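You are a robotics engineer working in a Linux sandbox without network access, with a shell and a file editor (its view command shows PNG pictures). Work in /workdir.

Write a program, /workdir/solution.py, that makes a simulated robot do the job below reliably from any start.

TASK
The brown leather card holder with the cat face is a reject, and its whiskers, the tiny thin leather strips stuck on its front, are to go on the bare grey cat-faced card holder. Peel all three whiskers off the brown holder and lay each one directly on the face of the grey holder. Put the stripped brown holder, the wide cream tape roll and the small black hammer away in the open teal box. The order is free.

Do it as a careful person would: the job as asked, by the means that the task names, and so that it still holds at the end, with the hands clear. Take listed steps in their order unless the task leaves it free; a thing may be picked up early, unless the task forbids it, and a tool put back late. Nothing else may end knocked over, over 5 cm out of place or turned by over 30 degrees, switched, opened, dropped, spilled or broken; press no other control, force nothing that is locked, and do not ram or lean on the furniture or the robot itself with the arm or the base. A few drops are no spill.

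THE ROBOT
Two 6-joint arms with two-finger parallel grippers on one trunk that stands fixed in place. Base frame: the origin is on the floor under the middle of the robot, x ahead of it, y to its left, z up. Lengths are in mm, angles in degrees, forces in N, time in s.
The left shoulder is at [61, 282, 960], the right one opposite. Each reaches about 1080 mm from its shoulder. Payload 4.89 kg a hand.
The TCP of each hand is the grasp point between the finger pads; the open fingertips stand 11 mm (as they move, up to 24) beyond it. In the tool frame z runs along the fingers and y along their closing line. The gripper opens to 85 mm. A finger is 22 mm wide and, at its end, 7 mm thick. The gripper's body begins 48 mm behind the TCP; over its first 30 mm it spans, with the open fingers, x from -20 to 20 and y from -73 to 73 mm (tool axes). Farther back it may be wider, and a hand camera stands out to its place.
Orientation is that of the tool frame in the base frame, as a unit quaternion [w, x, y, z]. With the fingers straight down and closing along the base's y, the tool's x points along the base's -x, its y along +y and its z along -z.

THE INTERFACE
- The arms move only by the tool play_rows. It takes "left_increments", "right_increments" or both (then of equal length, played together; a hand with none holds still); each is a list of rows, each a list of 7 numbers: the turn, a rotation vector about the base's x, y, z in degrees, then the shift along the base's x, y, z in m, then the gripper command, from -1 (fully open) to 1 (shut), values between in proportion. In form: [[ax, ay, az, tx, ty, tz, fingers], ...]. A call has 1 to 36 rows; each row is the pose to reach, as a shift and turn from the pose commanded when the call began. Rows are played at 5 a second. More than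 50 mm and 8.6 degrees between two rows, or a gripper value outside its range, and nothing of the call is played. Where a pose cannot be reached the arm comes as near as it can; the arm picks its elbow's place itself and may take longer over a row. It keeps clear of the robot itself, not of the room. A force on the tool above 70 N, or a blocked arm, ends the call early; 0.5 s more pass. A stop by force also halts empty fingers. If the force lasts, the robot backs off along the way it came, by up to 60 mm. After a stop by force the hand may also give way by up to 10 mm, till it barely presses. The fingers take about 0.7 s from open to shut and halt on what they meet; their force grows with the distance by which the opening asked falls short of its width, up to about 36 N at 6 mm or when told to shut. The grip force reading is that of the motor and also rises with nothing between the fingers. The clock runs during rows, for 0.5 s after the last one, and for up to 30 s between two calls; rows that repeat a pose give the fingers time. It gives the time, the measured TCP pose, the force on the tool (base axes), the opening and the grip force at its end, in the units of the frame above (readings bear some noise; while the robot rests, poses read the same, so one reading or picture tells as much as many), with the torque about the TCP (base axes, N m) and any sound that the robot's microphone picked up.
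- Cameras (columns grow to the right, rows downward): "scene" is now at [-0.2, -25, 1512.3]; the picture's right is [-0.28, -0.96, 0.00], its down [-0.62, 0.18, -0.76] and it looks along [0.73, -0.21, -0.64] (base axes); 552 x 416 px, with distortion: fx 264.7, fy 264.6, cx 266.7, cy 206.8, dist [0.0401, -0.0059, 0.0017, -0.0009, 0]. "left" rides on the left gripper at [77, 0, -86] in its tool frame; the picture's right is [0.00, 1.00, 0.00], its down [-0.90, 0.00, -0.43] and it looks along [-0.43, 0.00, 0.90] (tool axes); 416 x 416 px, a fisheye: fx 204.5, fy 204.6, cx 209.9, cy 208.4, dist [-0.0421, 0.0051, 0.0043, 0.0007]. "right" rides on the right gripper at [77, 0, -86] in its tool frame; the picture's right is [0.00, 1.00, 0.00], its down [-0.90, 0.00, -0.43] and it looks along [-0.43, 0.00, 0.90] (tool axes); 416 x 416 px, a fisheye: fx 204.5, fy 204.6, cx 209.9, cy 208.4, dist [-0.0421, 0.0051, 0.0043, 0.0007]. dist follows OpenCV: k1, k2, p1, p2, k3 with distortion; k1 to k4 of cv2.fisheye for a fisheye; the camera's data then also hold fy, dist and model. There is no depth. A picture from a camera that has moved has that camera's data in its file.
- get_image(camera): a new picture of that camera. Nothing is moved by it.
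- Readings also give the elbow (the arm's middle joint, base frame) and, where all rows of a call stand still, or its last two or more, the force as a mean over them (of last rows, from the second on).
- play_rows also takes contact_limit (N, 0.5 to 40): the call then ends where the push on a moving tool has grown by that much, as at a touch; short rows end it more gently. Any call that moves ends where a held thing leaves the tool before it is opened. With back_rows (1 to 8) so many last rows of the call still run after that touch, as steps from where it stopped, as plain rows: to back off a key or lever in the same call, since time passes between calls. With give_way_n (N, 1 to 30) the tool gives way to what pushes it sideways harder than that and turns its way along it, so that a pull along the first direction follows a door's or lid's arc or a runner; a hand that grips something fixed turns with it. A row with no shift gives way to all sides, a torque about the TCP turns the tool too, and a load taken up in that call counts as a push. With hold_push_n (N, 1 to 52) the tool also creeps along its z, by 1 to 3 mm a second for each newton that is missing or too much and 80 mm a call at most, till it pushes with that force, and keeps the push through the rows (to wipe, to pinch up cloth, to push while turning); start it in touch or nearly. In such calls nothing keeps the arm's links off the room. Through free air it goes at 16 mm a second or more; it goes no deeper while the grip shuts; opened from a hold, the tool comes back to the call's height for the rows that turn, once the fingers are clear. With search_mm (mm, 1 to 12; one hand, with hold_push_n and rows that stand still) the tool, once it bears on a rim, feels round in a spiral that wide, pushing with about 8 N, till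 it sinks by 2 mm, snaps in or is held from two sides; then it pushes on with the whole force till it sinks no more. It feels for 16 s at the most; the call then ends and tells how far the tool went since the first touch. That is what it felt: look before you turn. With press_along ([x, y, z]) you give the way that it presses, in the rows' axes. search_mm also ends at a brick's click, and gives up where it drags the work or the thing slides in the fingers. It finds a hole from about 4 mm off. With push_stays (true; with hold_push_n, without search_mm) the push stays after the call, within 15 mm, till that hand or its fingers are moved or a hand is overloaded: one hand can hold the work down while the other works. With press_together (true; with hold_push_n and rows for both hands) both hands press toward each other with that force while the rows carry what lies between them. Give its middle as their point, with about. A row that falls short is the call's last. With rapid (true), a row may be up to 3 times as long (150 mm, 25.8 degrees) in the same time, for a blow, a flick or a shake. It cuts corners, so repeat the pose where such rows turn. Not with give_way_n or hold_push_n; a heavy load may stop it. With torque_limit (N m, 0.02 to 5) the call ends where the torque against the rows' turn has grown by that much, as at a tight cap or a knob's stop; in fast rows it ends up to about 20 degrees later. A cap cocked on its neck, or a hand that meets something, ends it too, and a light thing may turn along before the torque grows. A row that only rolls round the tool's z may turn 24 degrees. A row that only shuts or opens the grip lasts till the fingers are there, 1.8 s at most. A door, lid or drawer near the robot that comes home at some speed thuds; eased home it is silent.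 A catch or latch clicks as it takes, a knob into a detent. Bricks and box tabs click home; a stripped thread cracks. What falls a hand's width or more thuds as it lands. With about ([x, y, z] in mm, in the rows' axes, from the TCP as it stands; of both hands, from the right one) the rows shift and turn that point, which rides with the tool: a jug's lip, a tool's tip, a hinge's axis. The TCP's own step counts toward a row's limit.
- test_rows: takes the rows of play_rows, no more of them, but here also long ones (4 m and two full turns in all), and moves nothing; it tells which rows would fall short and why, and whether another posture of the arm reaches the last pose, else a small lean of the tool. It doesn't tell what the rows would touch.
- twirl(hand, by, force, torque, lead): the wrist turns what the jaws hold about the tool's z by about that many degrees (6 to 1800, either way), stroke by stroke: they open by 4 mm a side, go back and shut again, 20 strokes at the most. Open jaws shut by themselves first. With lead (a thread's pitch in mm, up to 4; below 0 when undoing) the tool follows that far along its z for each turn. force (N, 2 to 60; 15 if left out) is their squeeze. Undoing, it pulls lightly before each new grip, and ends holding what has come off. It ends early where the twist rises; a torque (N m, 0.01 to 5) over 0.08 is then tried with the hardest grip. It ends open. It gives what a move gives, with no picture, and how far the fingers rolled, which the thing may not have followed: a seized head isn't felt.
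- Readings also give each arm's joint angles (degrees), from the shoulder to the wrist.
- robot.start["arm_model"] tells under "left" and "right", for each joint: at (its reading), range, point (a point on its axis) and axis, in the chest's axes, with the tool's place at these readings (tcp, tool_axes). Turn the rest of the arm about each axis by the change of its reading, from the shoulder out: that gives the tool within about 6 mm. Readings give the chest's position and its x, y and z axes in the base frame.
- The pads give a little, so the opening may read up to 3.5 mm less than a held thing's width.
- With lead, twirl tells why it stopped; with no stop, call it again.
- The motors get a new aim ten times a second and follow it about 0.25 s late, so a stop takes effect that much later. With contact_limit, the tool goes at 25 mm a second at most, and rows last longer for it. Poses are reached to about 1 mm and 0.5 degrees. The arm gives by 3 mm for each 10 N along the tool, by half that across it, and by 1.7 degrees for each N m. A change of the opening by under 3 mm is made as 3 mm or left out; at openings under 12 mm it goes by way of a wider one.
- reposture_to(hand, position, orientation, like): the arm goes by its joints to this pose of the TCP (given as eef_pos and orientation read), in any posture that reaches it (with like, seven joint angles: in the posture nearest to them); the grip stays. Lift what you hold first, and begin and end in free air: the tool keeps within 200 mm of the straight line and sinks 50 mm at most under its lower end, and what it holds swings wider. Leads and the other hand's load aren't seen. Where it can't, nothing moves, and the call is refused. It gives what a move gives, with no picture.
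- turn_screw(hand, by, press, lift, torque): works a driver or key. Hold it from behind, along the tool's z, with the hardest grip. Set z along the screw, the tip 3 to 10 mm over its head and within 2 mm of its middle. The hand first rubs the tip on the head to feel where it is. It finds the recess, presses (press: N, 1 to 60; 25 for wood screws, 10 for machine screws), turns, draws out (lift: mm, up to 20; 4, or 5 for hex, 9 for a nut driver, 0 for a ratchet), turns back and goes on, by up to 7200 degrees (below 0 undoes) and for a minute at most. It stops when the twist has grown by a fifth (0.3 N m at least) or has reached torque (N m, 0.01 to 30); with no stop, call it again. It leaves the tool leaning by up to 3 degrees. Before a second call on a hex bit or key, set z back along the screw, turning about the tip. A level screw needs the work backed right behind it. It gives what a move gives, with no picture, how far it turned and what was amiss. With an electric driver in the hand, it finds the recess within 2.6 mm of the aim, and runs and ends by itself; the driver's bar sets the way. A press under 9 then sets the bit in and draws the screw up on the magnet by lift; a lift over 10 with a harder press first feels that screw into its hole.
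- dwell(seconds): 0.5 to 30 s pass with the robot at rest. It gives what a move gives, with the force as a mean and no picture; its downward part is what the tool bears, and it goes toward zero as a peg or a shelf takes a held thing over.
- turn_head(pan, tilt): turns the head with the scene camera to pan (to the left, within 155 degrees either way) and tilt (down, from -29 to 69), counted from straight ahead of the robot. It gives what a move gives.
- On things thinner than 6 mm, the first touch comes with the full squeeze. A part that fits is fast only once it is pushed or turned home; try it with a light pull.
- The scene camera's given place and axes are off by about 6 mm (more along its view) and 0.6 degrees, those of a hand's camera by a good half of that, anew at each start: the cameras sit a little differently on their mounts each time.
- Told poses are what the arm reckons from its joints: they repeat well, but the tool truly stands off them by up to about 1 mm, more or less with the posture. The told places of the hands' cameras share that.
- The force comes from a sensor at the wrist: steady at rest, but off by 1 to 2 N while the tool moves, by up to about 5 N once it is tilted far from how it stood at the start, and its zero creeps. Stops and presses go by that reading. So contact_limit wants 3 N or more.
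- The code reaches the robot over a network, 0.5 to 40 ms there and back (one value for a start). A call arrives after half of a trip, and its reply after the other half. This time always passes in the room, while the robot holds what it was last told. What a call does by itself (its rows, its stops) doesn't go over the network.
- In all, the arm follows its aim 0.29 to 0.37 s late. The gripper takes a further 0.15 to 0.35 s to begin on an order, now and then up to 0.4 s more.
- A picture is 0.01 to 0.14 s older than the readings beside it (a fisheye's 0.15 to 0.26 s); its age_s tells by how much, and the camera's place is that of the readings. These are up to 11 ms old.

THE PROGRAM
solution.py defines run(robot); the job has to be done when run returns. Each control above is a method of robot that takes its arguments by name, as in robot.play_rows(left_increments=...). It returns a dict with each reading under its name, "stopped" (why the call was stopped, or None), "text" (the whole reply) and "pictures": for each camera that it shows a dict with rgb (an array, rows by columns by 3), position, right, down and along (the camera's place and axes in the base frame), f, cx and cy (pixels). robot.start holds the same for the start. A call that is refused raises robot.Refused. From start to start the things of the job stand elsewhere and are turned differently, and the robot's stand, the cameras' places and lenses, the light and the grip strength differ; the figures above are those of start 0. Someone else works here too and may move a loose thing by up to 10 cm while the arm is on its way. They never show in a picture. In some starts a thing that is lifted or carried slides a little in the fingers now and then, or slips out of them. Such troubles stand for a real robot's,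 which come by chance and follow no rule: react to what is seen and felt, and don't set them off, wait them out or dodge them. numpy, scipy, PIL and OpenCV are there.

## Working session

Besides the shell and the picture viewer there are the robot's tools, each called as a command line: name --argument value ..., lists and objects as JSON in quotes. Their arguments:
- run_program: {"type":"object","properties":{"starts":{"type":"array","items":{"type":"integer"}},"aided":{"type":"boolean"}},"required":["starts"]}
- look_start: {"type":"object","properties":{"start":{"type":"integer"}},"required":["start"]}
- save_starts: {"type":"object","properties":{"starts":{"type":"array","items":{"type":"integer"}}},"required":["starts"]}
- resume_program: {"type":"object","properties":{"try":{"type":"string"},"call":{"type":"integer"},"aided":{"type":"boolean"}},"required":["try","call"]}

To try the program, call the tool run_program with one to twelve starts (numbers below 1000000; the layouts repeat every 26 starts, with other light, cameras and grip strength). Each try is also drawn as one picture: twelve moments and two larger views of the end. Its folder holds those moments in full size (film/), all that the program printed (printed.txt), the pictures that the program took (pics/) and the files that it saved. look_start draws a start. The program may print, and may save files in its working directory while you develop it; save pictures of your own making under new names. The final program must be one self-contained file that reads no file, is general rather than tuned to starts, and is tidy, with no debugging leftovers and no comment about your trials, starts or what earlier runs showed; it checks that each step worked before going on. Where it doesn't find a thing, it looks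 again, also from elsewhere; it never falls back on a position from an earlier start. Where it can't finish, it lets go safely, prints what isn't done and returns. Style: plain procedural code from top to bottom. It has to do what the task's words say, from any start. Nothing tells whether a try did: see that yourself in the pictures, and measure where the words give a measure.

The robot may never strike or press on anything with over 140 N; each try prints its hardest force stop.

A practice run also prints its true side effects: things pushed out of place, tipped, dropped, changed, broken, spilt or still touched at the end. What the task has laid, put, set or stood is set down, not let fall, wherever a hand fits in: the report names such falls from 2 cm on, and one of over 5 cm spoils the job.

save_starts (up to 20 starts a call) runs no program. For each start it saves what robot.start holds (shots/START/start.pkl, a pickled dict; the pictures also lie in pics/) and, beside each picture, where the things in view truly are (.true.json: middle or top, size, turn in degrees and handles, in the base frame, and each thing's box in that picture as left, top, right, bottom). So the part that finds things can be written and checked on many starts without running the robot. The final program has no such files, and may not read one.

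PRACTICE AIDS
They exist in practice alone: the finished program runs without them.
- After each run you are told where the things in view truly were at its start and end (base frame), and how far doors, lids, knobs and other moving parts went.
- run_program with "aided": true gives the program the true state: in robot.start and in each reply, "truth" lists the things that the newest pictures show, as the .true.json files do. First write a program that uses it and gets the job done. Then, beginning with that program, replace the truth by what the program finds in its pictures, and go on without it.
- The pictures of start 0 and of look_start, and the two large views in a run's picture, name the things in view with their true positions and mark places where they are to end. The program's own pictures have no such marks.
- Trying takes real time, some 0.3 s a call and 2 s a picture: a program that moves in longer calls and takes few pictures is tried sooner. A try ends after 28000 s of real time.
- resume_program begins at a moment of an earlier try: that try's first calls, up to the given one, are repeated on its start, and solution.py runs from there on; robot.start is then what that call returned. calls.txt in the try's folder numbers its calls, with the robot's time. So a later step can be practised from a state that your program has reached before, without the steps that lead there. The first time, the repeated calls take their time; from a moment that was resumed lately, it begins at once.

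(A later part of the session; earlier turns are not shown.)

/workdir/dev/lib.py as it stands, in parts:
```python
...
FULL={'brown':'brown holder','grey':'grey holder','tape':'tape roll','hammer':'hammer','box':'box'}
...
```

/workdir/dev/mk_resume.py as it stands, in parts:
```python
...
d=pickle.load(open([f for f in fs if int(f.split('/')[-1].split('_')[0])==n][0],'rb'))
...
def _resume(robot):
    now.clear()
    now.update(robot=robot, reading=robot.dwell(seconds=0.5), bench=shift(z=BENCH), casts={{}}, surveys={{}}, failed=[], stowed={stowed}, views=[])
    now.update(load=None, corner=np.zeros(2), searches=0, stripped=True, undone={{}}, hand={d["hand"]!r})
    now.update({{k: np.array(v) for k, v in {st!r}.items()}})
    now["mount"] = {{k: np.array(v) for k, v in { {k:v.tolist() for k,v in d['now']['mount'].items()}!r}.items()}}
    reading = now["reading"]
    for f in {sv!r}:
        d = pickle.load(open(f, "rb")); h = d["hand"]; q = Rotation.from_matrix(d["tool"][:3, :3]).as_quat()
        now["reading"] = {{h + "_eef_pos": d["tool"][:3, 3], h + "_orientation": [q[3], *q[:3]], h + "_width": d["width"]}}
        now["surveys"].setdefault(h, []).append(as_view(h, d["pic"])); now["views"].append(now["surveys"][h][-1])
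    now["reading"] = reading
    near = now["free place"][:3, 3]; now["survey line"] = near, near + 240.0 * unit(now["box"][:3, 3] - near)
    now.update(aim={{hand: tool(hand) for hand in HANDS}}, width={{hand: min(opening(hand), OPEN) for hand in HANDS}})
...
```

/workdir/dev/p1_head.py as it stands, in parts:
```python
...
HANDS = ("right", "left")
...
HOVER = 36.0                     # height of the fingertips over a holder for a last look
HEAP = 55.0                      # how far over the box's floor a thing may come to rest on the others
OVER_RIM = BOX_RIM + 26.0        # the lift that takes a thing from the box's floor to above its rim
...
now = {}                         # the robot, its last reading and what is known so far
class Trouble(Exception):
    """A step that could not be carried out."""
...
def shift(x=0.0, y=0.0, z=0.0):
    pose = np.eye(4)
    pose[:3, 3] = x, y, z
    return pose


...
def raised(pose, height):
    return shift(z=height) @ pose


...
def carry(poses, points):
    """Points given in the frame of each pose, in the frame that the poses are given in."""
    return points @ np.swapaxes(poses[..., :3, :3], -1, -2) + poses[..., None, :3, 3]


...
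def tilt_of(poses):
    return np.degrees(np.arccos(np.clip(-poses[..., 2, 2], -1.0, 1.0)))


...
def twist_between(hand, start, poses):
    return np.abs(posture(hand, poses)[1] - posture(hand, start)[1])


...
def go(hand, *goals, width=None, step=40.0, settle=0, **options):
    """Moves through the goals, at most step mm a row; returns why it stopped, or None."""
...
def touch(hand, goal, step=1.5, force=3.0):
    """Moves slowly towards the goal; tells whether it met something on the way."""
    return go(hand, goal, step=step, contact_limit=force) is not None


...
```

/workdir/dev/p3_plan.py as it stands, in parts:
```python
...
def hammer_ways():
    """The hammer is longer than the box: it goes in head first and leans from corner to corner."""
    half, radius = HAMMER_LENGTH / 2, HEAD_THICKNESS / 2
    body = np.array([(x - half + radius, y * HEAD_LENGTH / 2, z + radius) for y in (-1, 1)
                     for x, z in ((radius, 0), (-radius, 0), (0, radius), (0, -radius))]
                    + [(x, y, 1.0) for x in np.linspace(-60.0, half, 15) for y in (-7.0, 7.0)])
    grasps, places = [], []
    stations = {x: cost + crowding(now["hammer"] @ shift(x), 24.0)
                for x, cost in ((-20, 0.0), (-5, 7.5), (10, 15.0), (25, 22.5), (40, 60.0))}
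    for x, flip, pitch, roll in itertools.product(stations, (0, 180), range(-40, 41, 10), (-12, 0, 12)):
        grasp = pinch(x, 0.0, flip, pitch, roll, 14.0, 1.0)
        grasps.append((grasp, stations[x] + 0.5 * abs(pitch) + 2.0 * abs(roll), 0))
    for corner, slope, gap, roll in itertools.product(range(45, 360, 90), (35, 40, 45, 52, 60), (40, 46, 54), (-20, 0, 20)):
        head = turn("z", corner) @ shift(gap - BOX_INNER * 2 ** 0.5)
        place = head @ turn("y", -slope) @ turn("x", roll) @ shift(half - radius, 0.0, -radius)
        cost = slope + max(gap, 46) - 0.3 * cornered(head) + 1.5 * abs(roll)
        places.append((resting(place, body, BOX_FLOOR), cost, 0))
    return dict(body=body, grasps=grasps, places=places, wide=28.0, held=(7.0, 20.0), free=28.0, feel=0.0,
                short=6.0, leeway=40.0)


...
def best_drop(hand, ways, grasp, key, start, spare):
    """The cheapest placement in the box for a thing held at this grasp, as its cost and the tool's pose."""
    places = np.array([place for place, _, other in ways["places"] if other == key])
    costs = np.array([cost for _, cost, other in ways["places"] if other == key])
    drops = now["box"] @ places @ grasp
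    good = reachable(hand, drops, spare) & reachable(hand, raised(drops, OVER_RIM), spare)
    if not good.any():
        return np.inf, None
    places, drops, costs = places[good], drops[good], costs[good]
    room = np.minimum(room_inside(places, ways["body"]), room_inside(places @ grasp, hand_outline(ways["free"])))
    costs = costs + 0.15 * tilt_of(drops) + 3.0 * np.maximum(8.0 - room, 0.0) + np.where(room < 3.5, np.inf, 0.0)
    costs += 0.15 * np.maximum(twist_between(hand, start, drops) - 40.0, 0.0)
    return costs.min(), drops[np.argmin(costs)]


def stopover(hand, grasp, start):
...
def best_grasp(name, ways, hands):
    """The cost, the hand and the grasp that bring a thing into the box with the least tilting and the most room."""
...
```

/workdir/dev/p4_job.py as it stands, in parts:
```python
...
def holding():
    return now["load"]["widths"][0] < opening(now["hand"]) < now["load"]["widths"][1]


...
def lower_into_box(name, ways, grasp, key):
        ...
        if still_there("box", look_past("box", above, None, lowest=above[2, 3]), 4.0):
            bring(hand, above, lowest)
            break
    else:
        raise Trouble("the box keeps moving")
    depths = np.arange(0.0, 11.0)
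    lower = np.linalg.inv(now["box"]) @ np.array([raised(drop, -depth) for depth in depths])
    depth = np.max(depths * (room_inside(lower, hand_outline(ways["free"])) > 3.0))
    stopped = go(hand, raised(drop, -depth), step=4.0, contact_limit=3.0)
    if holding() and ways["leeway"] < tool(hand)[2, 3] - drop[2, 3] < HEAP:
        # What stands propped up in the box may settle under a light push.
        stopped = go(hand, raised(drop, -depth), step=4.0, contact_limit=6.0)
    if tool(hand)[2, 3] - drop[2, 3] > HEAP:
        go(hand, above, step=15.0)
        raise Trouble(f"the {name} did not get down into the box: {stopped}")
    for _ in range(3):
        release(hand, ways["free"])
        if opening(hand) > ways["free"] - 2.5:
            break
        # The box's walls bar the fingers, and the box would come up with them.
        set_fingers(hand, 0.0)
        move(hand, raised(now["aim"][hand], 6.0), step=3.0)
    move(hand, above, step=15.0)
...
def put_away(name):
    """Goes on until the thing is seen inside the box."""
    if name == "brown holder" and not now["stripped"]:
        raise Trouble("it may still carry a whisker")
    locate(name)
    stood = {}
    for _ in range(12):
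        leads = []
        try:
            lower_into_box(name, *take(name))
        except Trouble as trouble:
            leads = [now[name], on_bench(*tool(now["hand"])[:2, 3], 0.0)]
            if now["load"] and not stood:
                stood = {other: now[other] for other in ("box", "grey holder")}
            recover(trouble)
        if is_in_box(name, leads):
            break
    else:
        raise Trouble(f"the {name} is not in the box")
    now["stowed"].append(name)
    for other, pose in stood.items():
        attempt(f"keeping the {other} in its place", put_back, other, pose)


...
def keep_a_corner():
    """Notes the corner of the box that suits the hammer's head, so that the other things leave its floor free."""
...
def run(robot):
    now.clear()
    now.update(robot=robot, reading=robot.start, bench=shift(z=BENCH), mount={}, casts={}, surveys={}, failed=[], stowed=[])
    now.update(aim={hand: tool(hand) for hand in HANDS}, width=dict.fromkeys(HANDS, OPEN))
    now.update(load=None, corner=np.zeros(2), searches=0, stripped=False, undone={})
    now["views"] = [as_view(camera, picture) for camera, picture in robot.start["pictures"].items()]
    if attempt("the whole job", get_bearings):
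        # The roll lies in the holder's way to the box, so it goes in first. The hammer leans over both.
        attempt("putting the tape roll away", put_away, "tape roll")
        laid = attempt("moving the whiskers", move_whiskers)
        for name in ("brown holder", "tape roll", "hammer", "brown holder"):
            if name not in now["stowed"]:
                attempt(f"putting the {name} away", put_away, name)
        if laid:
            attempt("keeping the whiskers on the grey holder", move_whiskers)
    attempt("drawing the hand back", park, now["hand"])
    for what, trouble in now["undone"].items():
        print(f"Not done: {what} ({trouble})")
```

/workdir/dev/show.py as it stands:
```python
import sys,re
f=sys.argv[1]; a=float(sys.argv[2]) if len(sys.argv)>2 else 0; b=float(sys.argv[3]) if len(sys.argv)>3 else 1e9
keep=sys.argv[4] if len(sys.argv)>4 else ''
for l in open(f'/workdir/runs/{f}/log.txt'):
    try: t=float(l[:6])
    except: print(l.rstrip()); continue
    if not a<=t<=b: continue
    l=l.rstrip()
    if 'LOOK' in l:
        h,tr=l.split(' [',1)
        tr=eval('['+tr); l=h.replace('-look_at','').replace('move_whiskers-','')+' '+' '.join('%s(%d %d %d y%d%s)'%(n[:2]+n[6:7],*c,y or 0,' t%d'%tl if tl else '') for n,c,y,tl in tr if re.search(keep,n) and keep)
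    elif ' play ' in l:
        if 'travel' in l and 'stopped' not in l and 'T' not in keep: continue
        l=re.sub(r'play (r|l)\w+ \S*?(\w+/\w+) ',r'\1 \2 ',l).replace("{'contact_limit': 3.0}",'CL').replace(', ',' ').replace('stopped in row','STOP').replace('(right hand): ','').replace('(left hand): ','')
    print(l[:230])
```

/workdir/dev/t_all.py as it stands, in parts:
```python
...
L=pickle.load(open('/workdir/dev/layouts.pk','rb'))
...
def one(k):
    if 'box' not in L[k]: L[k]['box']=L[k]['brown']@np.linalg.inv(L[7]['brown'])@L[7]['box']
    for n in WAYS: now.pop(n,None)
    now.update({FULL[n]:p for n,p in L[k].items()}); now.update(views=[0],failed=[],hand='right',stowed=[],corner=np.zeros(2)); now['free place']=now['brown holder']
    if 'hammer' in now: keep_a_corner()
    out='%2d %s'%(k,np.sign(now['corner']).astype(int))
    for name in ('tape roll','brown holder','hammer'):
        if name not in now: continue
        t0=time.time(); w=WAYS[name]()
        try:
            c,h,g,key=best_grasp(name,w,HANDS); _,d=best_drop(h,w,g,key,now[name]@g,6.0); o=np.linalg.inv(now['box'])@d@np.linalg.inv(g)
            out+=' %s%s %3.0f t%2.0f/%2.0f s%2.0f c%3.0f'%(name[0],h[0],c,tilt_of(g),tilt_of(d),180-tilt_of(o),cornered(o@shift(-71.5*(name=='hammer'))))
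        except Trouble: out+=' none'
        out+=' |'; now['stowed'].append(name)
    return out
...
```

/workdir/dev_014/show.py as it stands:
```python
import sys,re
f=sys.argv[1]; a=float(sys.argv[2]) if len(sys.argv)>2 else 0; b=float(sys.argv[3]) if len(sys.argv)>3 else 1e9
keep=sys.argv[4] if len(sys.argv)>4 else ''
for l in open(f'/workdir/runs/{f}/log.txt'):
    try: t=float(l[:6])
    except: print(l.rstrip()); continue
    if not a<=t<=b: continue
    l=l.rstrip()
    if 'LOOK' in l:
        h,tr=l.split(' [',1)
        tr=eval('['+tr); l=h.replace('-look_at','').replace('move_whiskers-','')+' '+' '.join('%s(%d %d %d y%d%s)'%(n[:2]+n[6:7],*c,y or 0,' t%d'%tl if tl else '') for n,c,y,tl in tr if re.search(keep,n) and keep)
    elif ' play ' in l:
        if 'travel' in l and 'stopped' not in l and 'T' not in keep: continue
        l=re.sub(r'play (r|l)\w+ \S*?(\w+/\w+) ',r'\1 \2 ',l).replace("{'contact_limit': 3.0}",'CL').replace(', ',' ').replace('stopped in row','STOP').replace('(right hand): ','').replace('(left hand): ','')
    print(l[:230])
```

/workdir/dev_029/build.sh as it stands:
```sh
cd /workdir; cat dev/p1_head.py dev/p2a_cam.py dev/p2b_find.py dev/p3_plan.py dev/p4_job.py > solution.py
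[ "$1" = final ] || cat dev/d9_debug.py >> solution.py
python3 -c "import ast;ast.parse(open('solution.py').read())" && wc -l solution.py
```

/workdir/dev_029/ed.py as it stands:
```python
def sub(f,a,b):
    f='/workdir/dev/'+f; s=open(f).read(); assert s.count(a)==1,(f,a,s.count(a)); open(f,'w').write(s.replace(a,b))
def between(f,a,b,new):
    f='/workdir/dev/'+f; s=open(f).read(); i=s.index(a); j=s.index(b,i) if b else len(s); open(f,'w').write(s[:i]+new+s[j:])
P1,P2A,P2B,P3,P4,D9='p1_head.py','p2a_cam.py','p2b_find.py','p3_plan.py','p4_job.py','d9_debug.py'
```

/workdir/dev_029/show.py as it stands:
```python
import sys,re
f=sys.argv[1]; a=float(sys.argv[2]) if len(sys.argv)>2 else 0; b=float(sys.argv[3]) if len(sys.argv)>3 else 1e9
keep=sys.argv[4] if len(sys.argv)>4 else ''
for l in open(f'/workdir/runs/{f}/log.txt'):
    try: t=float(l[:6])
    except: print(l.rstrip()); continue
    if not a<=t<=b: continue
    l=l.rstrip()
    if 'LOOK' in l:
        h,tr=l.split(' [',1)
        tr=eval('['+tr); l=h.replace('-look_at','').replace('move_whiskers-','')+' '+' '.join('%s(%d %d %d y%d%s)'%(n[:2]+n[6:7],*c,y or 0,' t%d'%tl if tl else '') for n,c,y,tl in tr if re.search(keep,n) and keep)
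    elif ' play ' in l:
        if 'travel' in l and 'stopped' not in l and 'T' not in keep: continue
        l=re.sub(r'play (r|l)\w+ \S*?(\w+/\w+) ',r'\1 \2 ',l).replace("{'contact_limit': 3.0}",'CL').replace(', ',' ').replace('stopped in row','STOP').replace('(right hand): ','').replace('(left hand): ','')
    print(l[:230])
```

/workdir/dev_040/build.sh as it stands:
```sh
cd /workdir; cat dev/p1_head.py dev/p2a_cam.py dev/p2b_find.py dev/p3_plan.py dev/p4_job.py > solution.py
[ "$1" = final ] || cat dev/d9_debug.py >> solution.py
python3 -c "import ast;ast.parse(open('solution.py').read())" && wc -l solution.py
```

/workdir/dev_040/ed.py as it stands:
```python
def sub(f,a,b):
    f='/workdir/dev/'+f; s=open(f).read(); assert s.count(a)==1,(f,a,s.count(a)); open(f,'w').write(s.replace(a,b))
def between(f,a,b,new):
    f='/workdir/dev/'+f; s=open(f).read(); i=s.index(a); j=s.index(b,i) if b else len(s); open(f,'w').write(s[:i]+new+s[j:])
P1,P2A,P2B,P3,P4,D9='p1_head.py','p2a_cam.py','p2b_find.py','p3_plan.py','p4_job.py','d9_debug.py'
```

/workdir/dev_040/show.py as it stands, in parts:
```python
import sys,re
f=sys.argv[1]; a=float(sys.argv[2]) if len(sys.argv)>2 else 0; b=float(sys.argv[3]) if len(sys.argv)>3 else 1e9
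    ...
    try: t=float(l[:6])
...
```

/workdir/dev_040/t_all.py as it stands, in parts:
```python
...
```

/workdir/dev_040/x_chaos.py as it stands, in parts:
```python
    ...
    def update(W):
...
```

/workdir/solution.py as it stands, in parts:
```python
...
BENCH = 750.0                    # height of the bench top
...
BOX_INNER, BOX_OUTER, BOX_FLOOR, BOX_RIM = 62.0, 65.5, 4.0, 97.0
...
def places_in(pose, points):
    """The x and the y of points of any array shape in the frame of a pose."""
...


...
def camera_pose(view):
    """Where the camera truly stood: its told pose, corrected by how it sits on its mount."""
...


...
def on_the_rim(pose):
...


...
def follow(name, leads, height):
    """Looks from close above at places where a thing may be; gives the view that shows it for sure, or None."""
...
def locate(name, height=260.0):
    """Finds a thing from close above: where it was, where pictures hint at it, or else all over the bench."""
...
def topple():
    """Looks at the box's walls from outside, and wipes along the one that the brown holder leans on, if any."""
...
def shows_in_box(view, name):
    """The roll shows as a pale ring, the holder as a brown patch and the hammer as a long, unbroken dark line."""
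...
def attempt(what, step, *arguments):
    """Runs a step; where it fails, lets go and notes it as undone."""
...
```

View /workdir/v.png

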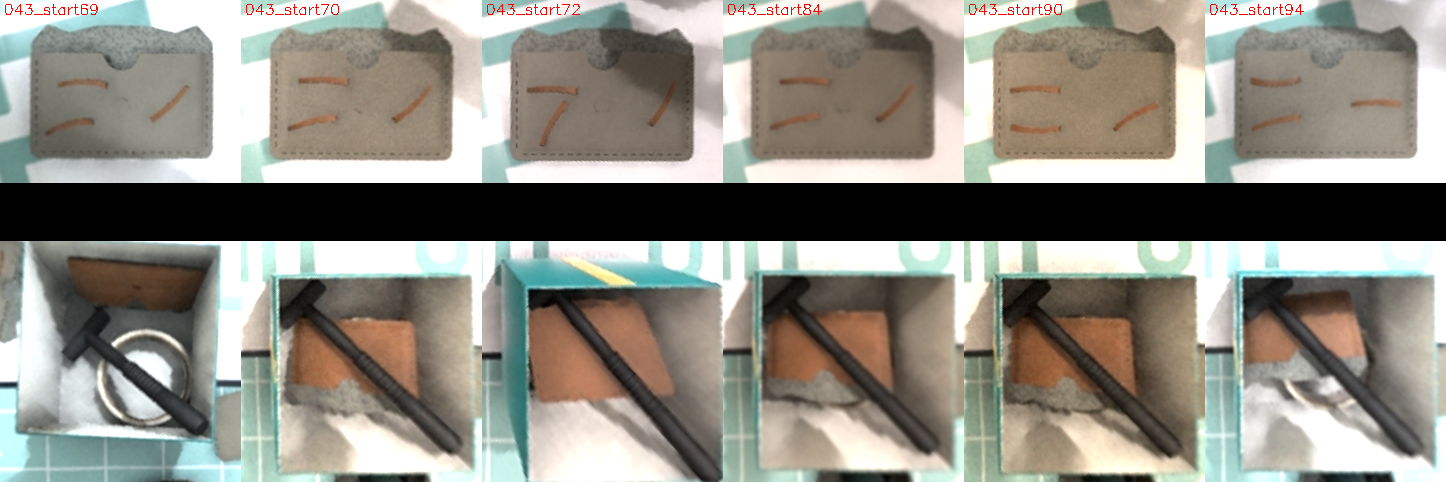

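```bash
cd /workdir && python3 dev/show.py 043_start69 255 335 'TROUB|lower_into|recover' | cut -c1-190 | head -24; python3 dev/show.py 043_start69 600 665 'TROUB|lower_into' | cut -c1-190; ls runs/043_start69/*.pkl | xargs -n1 basename | sed -n '36,46p' | tr '\n' ' '
```

```text
 255.3 r close_on/set_fingers 6  [561.7 153.3 773.7] goal [561.9 153.6 772.3] tilt 24 F [0.9 0.0 2.7] T [0.07 -0.03 0.01] w 58.8
 259.6 r lower_into_box/bring 20  [771.0 87.9 945.1] goal [788.1 82.4 949.7] tilt 2 F [0.5 0.0 -0.3] T [0.01 0.07 0.01] w 0.9 STOP 18 the held thing left the tool
 259.6 TROUBLE stopped in row 18 (right hand): the held thing left the tool; the commanded pose is now the measured one
 261.4 r recover/set_fingers 6  [770.9 87.9 945.2] goal [771.0 87.9 945.1] tilt 3 F [0.4 0.1 -0.3] T [0.01 0.06 0.01] w 0.0
 263.6 r release/set_fingers 6  [770.9 87.9 945.2] goal [771.0 87.9 945.1] tilt 3 F [0.5 -0.1 -0.2] T [0.03 0.07 0.02] w 10.9
 264.4 r recover/recover 1  [770.9 87.9 945.2] goal [771.0 87.9 945.1] tilt 3 F [0.5 0.0 -0.2] T [0.02 0.07 0.01] w 10.9
 266.5 r look_at/travel 4  [767.5 64.6 954.1] goal [767.9 64.3 954.0] tilt 0 F [0.7 0.0 -0.2] T [0.01 0.11 0.0] w 85.2
 266.5 LOOK 38_put_away-is_in_box-locate-follow 
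 266.5   spot box (804.0 93.6 750.0 y45) 0.76
 266.5   spot brown holder (762.1 126.9 847.0 y-100) 0.51
 269.9 r look_at/travel 10  [524.8 158.5 924.3] goal [525.0 158.4 924.0] tilt 0 F [1.1 0.1 -0.3] T [0.01 0.16 0.01] w 85.2
 269.9 LOOK 39_put_away-is_in_box-follow 
 269.9   spot brown holder (648.7 56.8 750.0 y122) 0.00
 269.9   spot brown holder (859.0 12.3 750.0 y-45) 0.65
 274.9 r look_at/travel 12  [818.8 -19.0 923.6] goal [819.3 -19.1 924.0] tilt 0 F [0.3 0.4 0.2] T [-0.03 0.05 0.01] w 85.2
 274.9 LOOK 40_put_away-is_in_box-follow 
 274.9   spot brown holder (934.4 3.0 750.0 y-138) 0.00
 274.9   spot brown holder (678.8 135.4 750.0 y-13) 0.58
 279.2 r look_at/travel 9  [663.2 108.2 924.2] goal [663.2 108.4 924.0] tilt 0 F [0.7 -0.7 -0.9] T [0.13 0.1 0.0] w 85.2
 279.2 LOOK 41_put_away-is_in_box-follow 
 279.2   spot brown holder (792.0 129.8 750.0 y-104) 0.52
 279.2   spot brown holder (791.8 129.6 750.0 y-104) 0.52
 283.3 r look_at/travel 6  [759.6 90.7 923.9] goal [760.1 90.8 924.0] tilt 0 F [0.5 -0.8 0.3] T [0.13 0.07 -0.01] w 85.2
 283.3 LOOK 42_put_away-is_in_box-follow 
 600.4 r put_away/lower_into_box 17 CL [816.5 99.4 944.9] goal [815.7 99.5 898.9] tilt 46 F [0.6 -0.1 -1.8] T [0.09 0.0 -0.03] w 14.8 STOP 8 the force on the tool changed
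 601.4 r put_away/lower_into_box 2  [815.1 99.6 964.3] goal [815.7 99.5 965.0] tilt 46 F [0.9 0.0 -1.5] T [0.06 0.04 -0.05] w 14.8
 601.4 TROUBLE the hammer did not get down into the box: stopped in row 8 (right hand): the force on the tool changed by as much as was asked; the commanded pose now lies on the row's line, 
 603.2 r recover/set_fingers 6  [815.2 99.5 964.3] goal [815.7 99.5 965.0] tilt 46 F [0.7 0.3 -1.8] T [0.04 0.01 -0.07] w 14.8
 606.2 r recover/travel 12  [854.7 -135.0 797.3] goal [855.2 -135.0 798.0] tilt 12 F [1.2 0.3 -0.6] T [0.01 0.13 -0.04] w 14.8
 608.0 r recover/touch 8 CL [854.4 -135.2 786.6] goal [855.2 -135.0 776.0] tilt 12 F [0.6 0.1 0.6] T [0.03 0.21 -0.04] w 14.8 STOP 6 the force on the tool changed
 610.2 r release/set_fingers 6  [854.4 -135.2 786.7] goal [854.4 -135.2 786.6] tilt 12 F [0.7 -0.4 1.1] T [0.09 0.12 0.0] w 26.0
 612.0 r recover/recover 6  [854.3 -135.3 920.3] goal [854.4 -135.2 920.0] tilt 12 F [0.7 0.3 0.7] T [0.01 0.09 -0.02] w 26.0
 614.5 r look_at/travel 9  [762.0 80.9 954.3] goal [762.0 80.5 954.0] tilt 0 F [0.2 -1.0 -0.6] T [0.15 0.05 0.0] w 85.2
 614.5 LOOK 81_put_away-is_in_box-locate-follow 
 614.5   spot box (803.0 94.3 750.0 y45) 0.93
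 617.1 r look_at/travel 9  [800.4 -131.9 924.3] goal [800.0 -131.7 924.0] tilt 0 F [0.3 -0.2 0.3] T [0.03 0.07 0.02] w 85.2
 617.1 LOOK 82_put_away-is_in_box-follow 
 617.1   spot hammer (827.6 -139.5 750.0 y0) 0.97
 622.4 r take/travel 9  [852.5 -134.1 838.5] goal [852.6 -134.3 838.0] tilt 12 F [1.0 0.3 0.7] T [0.0 0.16 -0.02] w 28.1
 622.4 LOOK 83_put_away-take 
 622.4   spot hammer (830.1 -140.3 750.0 y1) 0.79
 622.4   still hammer (827.6 -139.5 750.0 y0) (830.0 -140.2 750.0 y1) 0.79 True
 625.4 r close_on/touch 10 {'contact_limit': 6.0} [855.5 -134.7 790.7] goal [855.0 -134.7 790.0] tilt 12 F [0.6 -0.4 0.3] T [0.09 0.12 -0.01] w 28.1
 627.4 r close_on/touch 7 CL [855.2 -134.7 778.4] goal [855.0 -134.7 778.0] tilt 12 F [0.1 -0.6 1.6] T [0.14 0.04 0.02] w 28.1
 629.8 r close_on/set_fingers 6  [855.2 -134.7 778.5] goal [855.0 -134.7 778.0] tilt 12 F [0.3 -0.8 2.0] T [0.1 0.02 0.01] w 14.8
 633.2 r lower_into_box/bring 14  [815.7 99.6 965.2] goal [815.8 99.3 965.0] tilt 46 F [0.1 0.0 -0.9] T [0.08 0.05 -0.02] w 14.8
 633.2 LOOK 84_put_away-lower_into_box 
 633.2   glance box 0.55 0.17 d5.8 False
 635.5 r look_past/travel 7  [696.0 108.9 965.0] goal [695.8 109.3 965.0] tilt 46 F [0.0 0.1 -1.8] T [0.06 -0.07 -0.04] w 14.8
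 635.5 LOOK 85_put_away-lower_into_box-look_past 
 635.5   still box (803.0 94.3 750.0 y45) (803.9 92.7 750.0 y46) 0.95 True
 637.2 r lower_into_box/bring 5  [816.1 99.5 965.0] goal [815.8 99.3 965.0] tilt 46 F [-0.3 0.5 -1.7] T [-0.01 -0.06 -0.05] w 14.8
 641.2 r put_away/lower_into_box 17 CL [816.3 99.1 898.9] goal [815.8 99.3 898.9] tilt 46 F [0.1 -0.4 -0.9] T [0.12 0.04 0.02] w 14.8
 643.7 r put_away/lower_into_box 16 CL [816.0 99.4 870.6] goal [815.8 99.3 837.0] tilt 46 F [0.1 0.5 -0.1] T [-0.02 0.01 -0.08] w 14.8 STOP 10 the force on the tool change
 645.7 r release/set_fingers 6  [816.0 99.5 870.6] goal [816.0 99.4 870.6] tilt 46 F [0.0 0.8 0.0] T [-0.02 0.0 -0.1] w 28.1
 647.7 r put_away/lower_into_box 7  [815.8 99.3 964.8] goal [815.8 99.3 965.0] tilt 46 F [-0.5 0.4 -1.1] T [-0.02 -0.18 -0.05] w 28.1
 650.4 r look_at/travel 10  [761.8 80.8 953.9] goal [761.8 81.1 954.0] tilt 0 F [1.3 -0.2 0.2] T [0.05 0.21 0.02] w 85.2
 650.4 LOOK 86_put_away-is_in_box-locate-follow 
 650.4   spot box (796.8 100.2 750.0 y43) 0.91
 652.1 r look_at/travel 4  [752.8 88.3 944.6] goal [753.0 88.4 944.0] tilt 0 F [0.5 -0.7 -0.1] T [0.12 0.08 0.02] w 85.2
 652.1 LOOK 87_put_away-put_back 
 652.1   still box (796.8 100.2 750.0 y43) (797.1 99.9 750.0 y43) 0.93 True
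 654.3 r look_at/travel 7  [623.1 57.1 943.8] goal [623.2 57.0 944.0] tilt 0 F [0.9 0.4 -0.4] T [-0.04 0.14 0.01] w 85.2
 654.3 LOOK 88_put_away-put_back 
 654.3   still grey holder (650.8 57.0 750.0 y-59) (651.1 56.6 750.0 y-59) 0.94 True
 656.5 r look_at/travel 7  [600.2 56.7 814.2] goal [600.5 56.6 814.0] tilt 0 F [0.8 -0.3 0.2] T [0.06 0.14 0.01] w 85.2
 656.5 LOOK 89_s-whiskers_on_grey-locate-follow 
 656.5   spot grey holder (651.1 56.1 750.0 y-59) 0.93
 656.5   strips ['(-20.6 4.7 4.5 y180)', '(-28.0 -18.4 4.5 y-166)', '(26.6 -7.2 4.5 y-137)']
 661.2 r park/travel 14  [567.1 -204.7 1027.9] goal [567.5 -204.3 1027.8] tilt 0 F [1.3 0.1 -0.7] T [-0.02 0.22 0.0] w 85.2
 664.8 r park/travel 14  [529.9 -500.3 1149.8] goal [530.0 -500.0 1150.0] tilt 0 F [-0.1 0.2 0.2] T [-0.02 0.03 0.01] w 85.2
36_put_away-locate-follow-look_at.pkl 37_put_away-take.pkl 38_put_away-is_in_box-locate-follow-look_at.pkl 39_put_away-is_in_box-follow-look_at.pkl 40_put_away-is_in_box-follow-look_at.pkl 41_put_away-is_in_box-follow-look_at.pkl 42_put_away-is_in_box-follow-look_at.pkl 43_put_away-is_in_box-follow-look_at.pkl 44_put_away-put_back-look_at.pkl 45_put_away-put_back-look_at.pkl 46_put_away-locate-follow-look_at.pkl 
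```

```bash
cd /workdir && python3 - <<'E'
exec(open('dev/ed.py').read())
sub(P3,'''    costs += 0.15 * np.maximum(twist_between(hand, start, drops) - 40.0, 0.0)
''','''    costs += 0.15 * np.maximum(twist_between(hand, start, drops) - 40.0, 0.0)
    for blocked in now["blocked"]:
        costs += 2.0 * np.maximum(50.0 - np.linalg.norm(carry(places - blocked, ways["body"]), axis=-1).mean(-1), 0.0)
''')
sub(P3,'(35, 40, 45, 52, 60), (40, 46, 54), (-20, 0, 20))','(35, 40, 45, 52, 60), (40, 46, 54, 72), (-20, 0, 20))')
sub(P4,'''        go(hand, above, step=15.0)
        raise Trouble(f"the {name} did not get down into the box: {stopped}")''','''        now["blocked"] += [np.linalg.inv(now["box"]) @ drop @ np.linalg.inv(grasp)] * holding()
        go(hand, above, step=15.0)
        raise Trouble(f"the {name} did not get down into the box")''')
sub(P4,'''    stopped = go(hand, raised(drop, -depth), step=4.0, contact_limit=3.0)
''','''    touch(hand, raised(drop, -depth), step=4.0)
''')
sub(P4,'''        stopped = go(hand, raised(drop, -depth), step=4.0, contact_limit=6.0)
''','''        touch(hand, raised(drop, -depth), step=4.0, force=6.0)
''')
sub(P4,'''    stood = {}
    for _ in range(12):''','''    now["blocked"], stood = [], {}
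    for _ in range(12):''')
sub(P4,'surveys={}, failed=[], stowed=[])','surveys={}, failed=[], blocked=[], stowed=[])')
s=open('dev/mk_resume.py').read().replace("failed=[], stowed","failed=[], blocked=[], stowed")
open('dev/mk_resume.py','w').write(s)
s=open('dev/t_all.py').read().replace("failed=[],","failed=[],blocked=[],")
open('dev/t_all.py','w').write(s)
E
cat > /tmp/k.py <<'E'
exec(open('/workdir/dev/t_all.py').read().split('def one')[0])
for k in (17,20,6,11):
    if 'box' not in L[k]: L[k]['box']=L[k]['brown']@np.linalg.inv(L[7]['brown'])@L[7]['box']
    now.update({FULL[n]:p for n,p in L[k].items()}); now.update(views=[0],failed=[],blocked=[],hand='right',stowed=['brown holder'],corner=np.zeros(2)); now['free place']=now['brown holder']
    keep_a_corner(); w=hammer_ways(); out=str(k)
    for i in range(4):
        c,h,g,key=best_grasp('hammer',w,HANDS); _,d=best_drop(h,w,g,key,now['hammer']@g,6.0)
        if d is None: out+=' stopover'; break
        o=np.linalg.inv(now['box'])@d@np.linalg.inv(g); now['blocked'].append(o)
        out+=' | %s %3.0f s%2.0f head%s'%(h[0],c,180-tilt_of(o),np.round((o@shift(-71.5))[:2,3]))
    print(out)
E
python3 /tmp/k.py; grep -n "play_rows\|get_image" runs/043_start69/calls.txt | awk '$0~/ 29[0-9]\.| 30[0-9]\./' | head -8; python3 dev/show.py 043_start69 283 325 'LOOK' | cut -c1-100; head -3 runs/043_start69/calls.txt | cut -c1-150
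```

```text
17 | r 105 s40 head[-30. -30.] | r 133 s40 head[ 26. -26.] | r 183 s60 head[-24. -24.] | r 223 s52 head[-6. -6.]
20 | r 147 s60 head[-24. -24.] | r 223 s62 head[ 21. -17.] | r 259 s52 head[-25. -25.] | r 301 s62 head[ 8. -4.]
6 | r 107 s40 head[-26. -26.] | r 140 s45 head[ 20. -20.] | r 140 s40 head[-26.  26.] | r 183 s40 head[26. 26.]
11 | r 135 s45 head[-25. -25.] | r 188 s44 head[ 28. -24.] | r 192 s48 head[-23.  28.] | r 224 s40 head[-30. -30.]
136:136 291.1 s play_rows
137:137 291.2 s get_image
138:138 293.4 s play_rows
139:139 293.4 s get_image
140:140 296.1 s play_rows
141:141 296.2 s get_image
142:142 303.8 s play_rows
143:143 307.6 s play_rows
 283.3 LOOK 42_put_away-is_in_box-follow 
 283.3   spot brown holder (740.5 151.9 750.0 y169) 0.71
 283.3   spot brown holder (740.5 151.7 750.0 y169) 0.71
 287.2 LOOK 43_put_away-is_in_box-follow 
 287.2   spot brown holder (763.0 130.5 750.0 y172) 0.63
 287.2   spot brown holder (763.2 130.4 750.0 y172) 0.63
 291.1 LOOK 44_put_away-put_back 
 291.1   still box (804.0 93.6 750.0 y45) (804.2 93.8 750.0 y45) 0.78 True
 293.4 LOOK 45_put_away-put_back 
 293.4   still grey holder (650.2 56.1 750.0 y-59) (650.8 57.0 750.0 y-59) 0.94 True
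 296.1 LOOK 46_put_away-locate-follow 
 296.1   spot hammer (819.6 -135.9 750.0 y-4) 0.95
 311.4 LOOK 47_put_away-take 
 311.4   still hammer (819.6 -135.9 750.0 y-4) (821.7 -136.5 750.0 y-4) 0.89 True
 314.2 r close_on/touch 10 {'contact_limit': 6.0} [831.3 -137.3 787.8] goal [831.7 -137.2 787.5] til
 316.2 r close_on/touch 7 CL [831.2 -137.2 775.5] goal [831.7 -137.2 775.5] tilt 0 F [0.2 -0.6 0.3] 
 318.4 r close_on/set_fingers 6  [831.2 -137.2 775.6] goal [831.7 -137.2 775.5] tilt 0 F [0.4 -0.2 0
 321.6 r lower_into_box/bring 13  [807.6 94.0 949.3] goal [808.0 93.8 948.9] tilt 40 F [0.4 -0.3 -2.
 321.6 LOOK 48_put_away-lower_into_box 
 321.6   glance box 0.98 0.34 d0.5 True
 323.9 r put_away/lower_into_box 16 CL [808.5 94.0 926.4] goal [808.0 93.8 885.4] tilt 40 F [0.5 0.0
 324.9 r put_away/lower_into_box 2  [807.6 93.5 948.9] goal [808.0 93.8 948.9] tilt 40 F [1.1 -0.4 -
 324.9 TROUBLE the hammer did not get down into the box: stopped in row 8 (right hand): the force on
1 1.5 s play_rows
2 6.4 s play_rows
3 6.4 s get_image
```

```bash
cd /workdir && python3 - <<'E'
exec(open('dev/ed.py').read())
between(P4,'''    if follow(name, leads, 260.0) is None:''','def put_away','''    found = follow(name, leads, 260.0)
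    if found is None:
        if shows_in_box(view, name):
            return True
        if name == "brown holder":
            topple()
        found = locate(name)
    # What stands upright in the box may look as if it lay on the bench behind the wall.
    place, eye = now[name][:3, 3], camera_pose(found)[:3, 3]
    sight = [place] + [place + (eye - place) * BOX_RIM / (eye[2] - BENCH)] * bool(shows_in_box(view, name))
    return np.abs(places_in(now["box"], np.array(sight))).max(0).min() < BOX_INNER and not on_the_rim(now[name])


''')
E
sh dev/build.sh && python3 dev/mk_resume.py 043_start69 46 "['tape roll','brown holder']" <<'E'
attempt("hammer", put_away, "hammer")
print(now["undone"])
E
grep -n '"corner"\|corner=' solution.py | cut -c1-120
```

```text
1641 solution.py
684:    return place[:2, 3] @ now["corner"]
1567:        now["corner"] = -unit((np.linalg.inv(now["box"]) @ drop @ np.linalg.inv(grasp))[:2, 0])
1586:    now.update(load=None, corner=np.zeros(2), searches=0, stripped=False, undone={})
1618:    pickle.dump({"pic": r["pictures"][hand], "truth": r.get("truth"), "hand": hand, "tool": tool(hand), "width": op
1646:    now.update(load=None, corner=np.zeros(2), searches=0, stripped=True, undone={}, hand='right')
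```

resume_program --try "043_start69" --call 141

```text
start 69: the program ran to its end; ended at 384 s after 41 calls; force stops 0; side effects: none; picture: runs/044_start69/film.png
truly, at the start (base frame, mm): cat card holder middle [650.0, 57.0, 753.0], turned -59.0 degrees; brown cat holder middle [538.0, 185.0, 753.0], turned -45.0 degrees; double-sided tape roll middle [703.0, 214.0, 762.0], turned -45.0 degrees; small hammer middle [818.0, -136.0, 758.0], turned -5.0 degrees; folded faux leather middle [626.0, 444.0, 758.0], its own corners [[494.0, 364.0, 761.0], [376.0, 470.0, 754.0], [593.0, 687.0, 755.0], [590.0, 689.0, 761.0]], 59% lying open; folded leather liner sheet middle [614.0, 449.0, 759.0], its own corners [[375.0, 475.0, 758.0], [377.0, 471.0, 757.0], [593.0, 687.0, 757.0], [591.0, 689.0, 759.0]], 52% lying open; faux leather sheet middle [624.0, 448.0, 753.0], its own corners [[391.0, 479.0, 753.0], [651.0, 207.0, 753.0], [858.0, 422.0, 753.0], [596.0, 684.0, 753.0]], 100% lying open; faux leather sheet middle [625.0, 447.0, 751.0], its own corners [[392.0, 480.0, 751.0], [651.0, 203.0, 751.0], [859.0, 420.0, 751.0], [596.0, 684.0, 751.0]], 100% lying open; leather offcut middle [431.0, 320.0, 751.0], turned -45.0 degrees
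truly, at the end (base frame, mm): cat card holder middle [650.0, 57.0, 753.0], turned -59.0 degrees; brown whisker middle [659.0, 31.0, 756.0], turned 164.0 degrees; brown cat holder middle [792.0, 119.0, 776.0], turned -134.0 degrees; gift box top [802.0, 95.0, 754.0], turned -45.0 degrees; double-sided tape roll middle [816.0, 95.0, 763.0], turned -76.0 degrees; small hammer middle [800.0, 103.0, 804.0], turned 88.0 degrees; gift box middle [802.0, 95.0, 798.0], turned -45.0 degrees; table drawer middle [704.0, 36.0, 651.0], slid to 0.0 (shut 0.0, open 280.0); thread spool middle [922.0, 27.0, 774.0], turned -77.0 degrees; six-prong pricking iron middle [925.0, -11.0, 768.0], turned 41.0 degrees; leather patch middle [926.0, 153.0, 756.0], turned -30.0 degrees; leather thread caddy middle [928.0, 17.0, 781.0], turned -45.0 degrees; leather offcut middle [416.0, 291.0, 752.0], turned -45.0 degrees; leather offcut middle [428.0, 309.0, 752.0], turned -45.0 degrees; leather offcut middle [431.0, 320.0, 751.0], turned -45.0 degrees; leather sliver middle [378.0, 258.0, 750.0], turned -45.0 degrees
truly, parts that move: table drawer slides from 0 (shut) to 280 (open) mm: 0 at the start, 0 to 0 on the way, 0 at the end
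Trying again: the hammer did not get down into the box
{}
end 384 s
```

```bash
cd /workdir && cat > /tmp/l.py <<'E'
import glob,re
for r in sorted(glob.glob('runs/0[34]*_start*/log.txt')):
    if r<'runs/035': continue
    L=[l for l in open(r) if ' play ' in l]; o=[]
    for i,l in enumerate(L):
        if 'lower_into_box/release' in l and 'contact_limit' in L[i-1]:
            m=re.search(r'\[([-\d., ]+)\] goal \[([-\d., ]+)\]',L[i-1]); z=float(m[1].split(',')[2]); g=float(m[2].split(',')[2]); w=float(re.search(r' w ([\d.]+)',L[i-1])[1])
            o.append('%s%d%s'%('T' if w<10 else 'H' if w<25 else 'B',z-g,'!' if '6.0}' in L[i-1] else ''))
    print(r[5:16],*o,end=' | ')
E
python3 /tmp/l.py
```

```text
035_start45 T5 B0 H36 | 035_start46 T0 B0 H33 | 035_start47 T4 B0 H24 | 035_start48 T4 B0 H37 | 035_start49 T2 B0 H30 | 035_start50 T5 B0 H18 | 036_start46 B0 | 037_start31 | 038_start31 B6 | 039_start31 | 040_start51 T4 B0 H8 | 040_start52 T5 B0 H26 | 040_start53 T4 B0 H29 | 040_start54 T4 B0 H11 | 040_start55 T5 B0 H9 | 040_start56 T5 B1 H27 | 041_start57 T2 B0 H41 | 041_start58 T19 B4 H34 | 041_start59 T4 B0 H40 | 041_start60 T5 B0 H17 | 041_start61 T5 B0 H30 | 041_start62 T4 B0 H25 | 042_start63 T2 B1 H30 | 042_start64 T5 B0 H27 | 042_start65 T5 B1 H27 | 042_start66 T5 B0 H12 | 042_start67 T2 B0 H27 | 042_start68 T5 B0 H26 | 043_start69 T4 H33 | 043_start70 T0 H21 | 043_start72 T0 B0 H35 | 043_start84 T1 B0 H17 | 043_start90 T3 B0 H19 | 043_start94 T5 H22 | 044_start69 H29 | 
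```

```bash
cd /workdir && sed -i 's/^HEAP = 55.0 /HEAP = 48.0 /' dev/p1_head.py && sh dev/build.sh
```

```text
1641 solution.py
```

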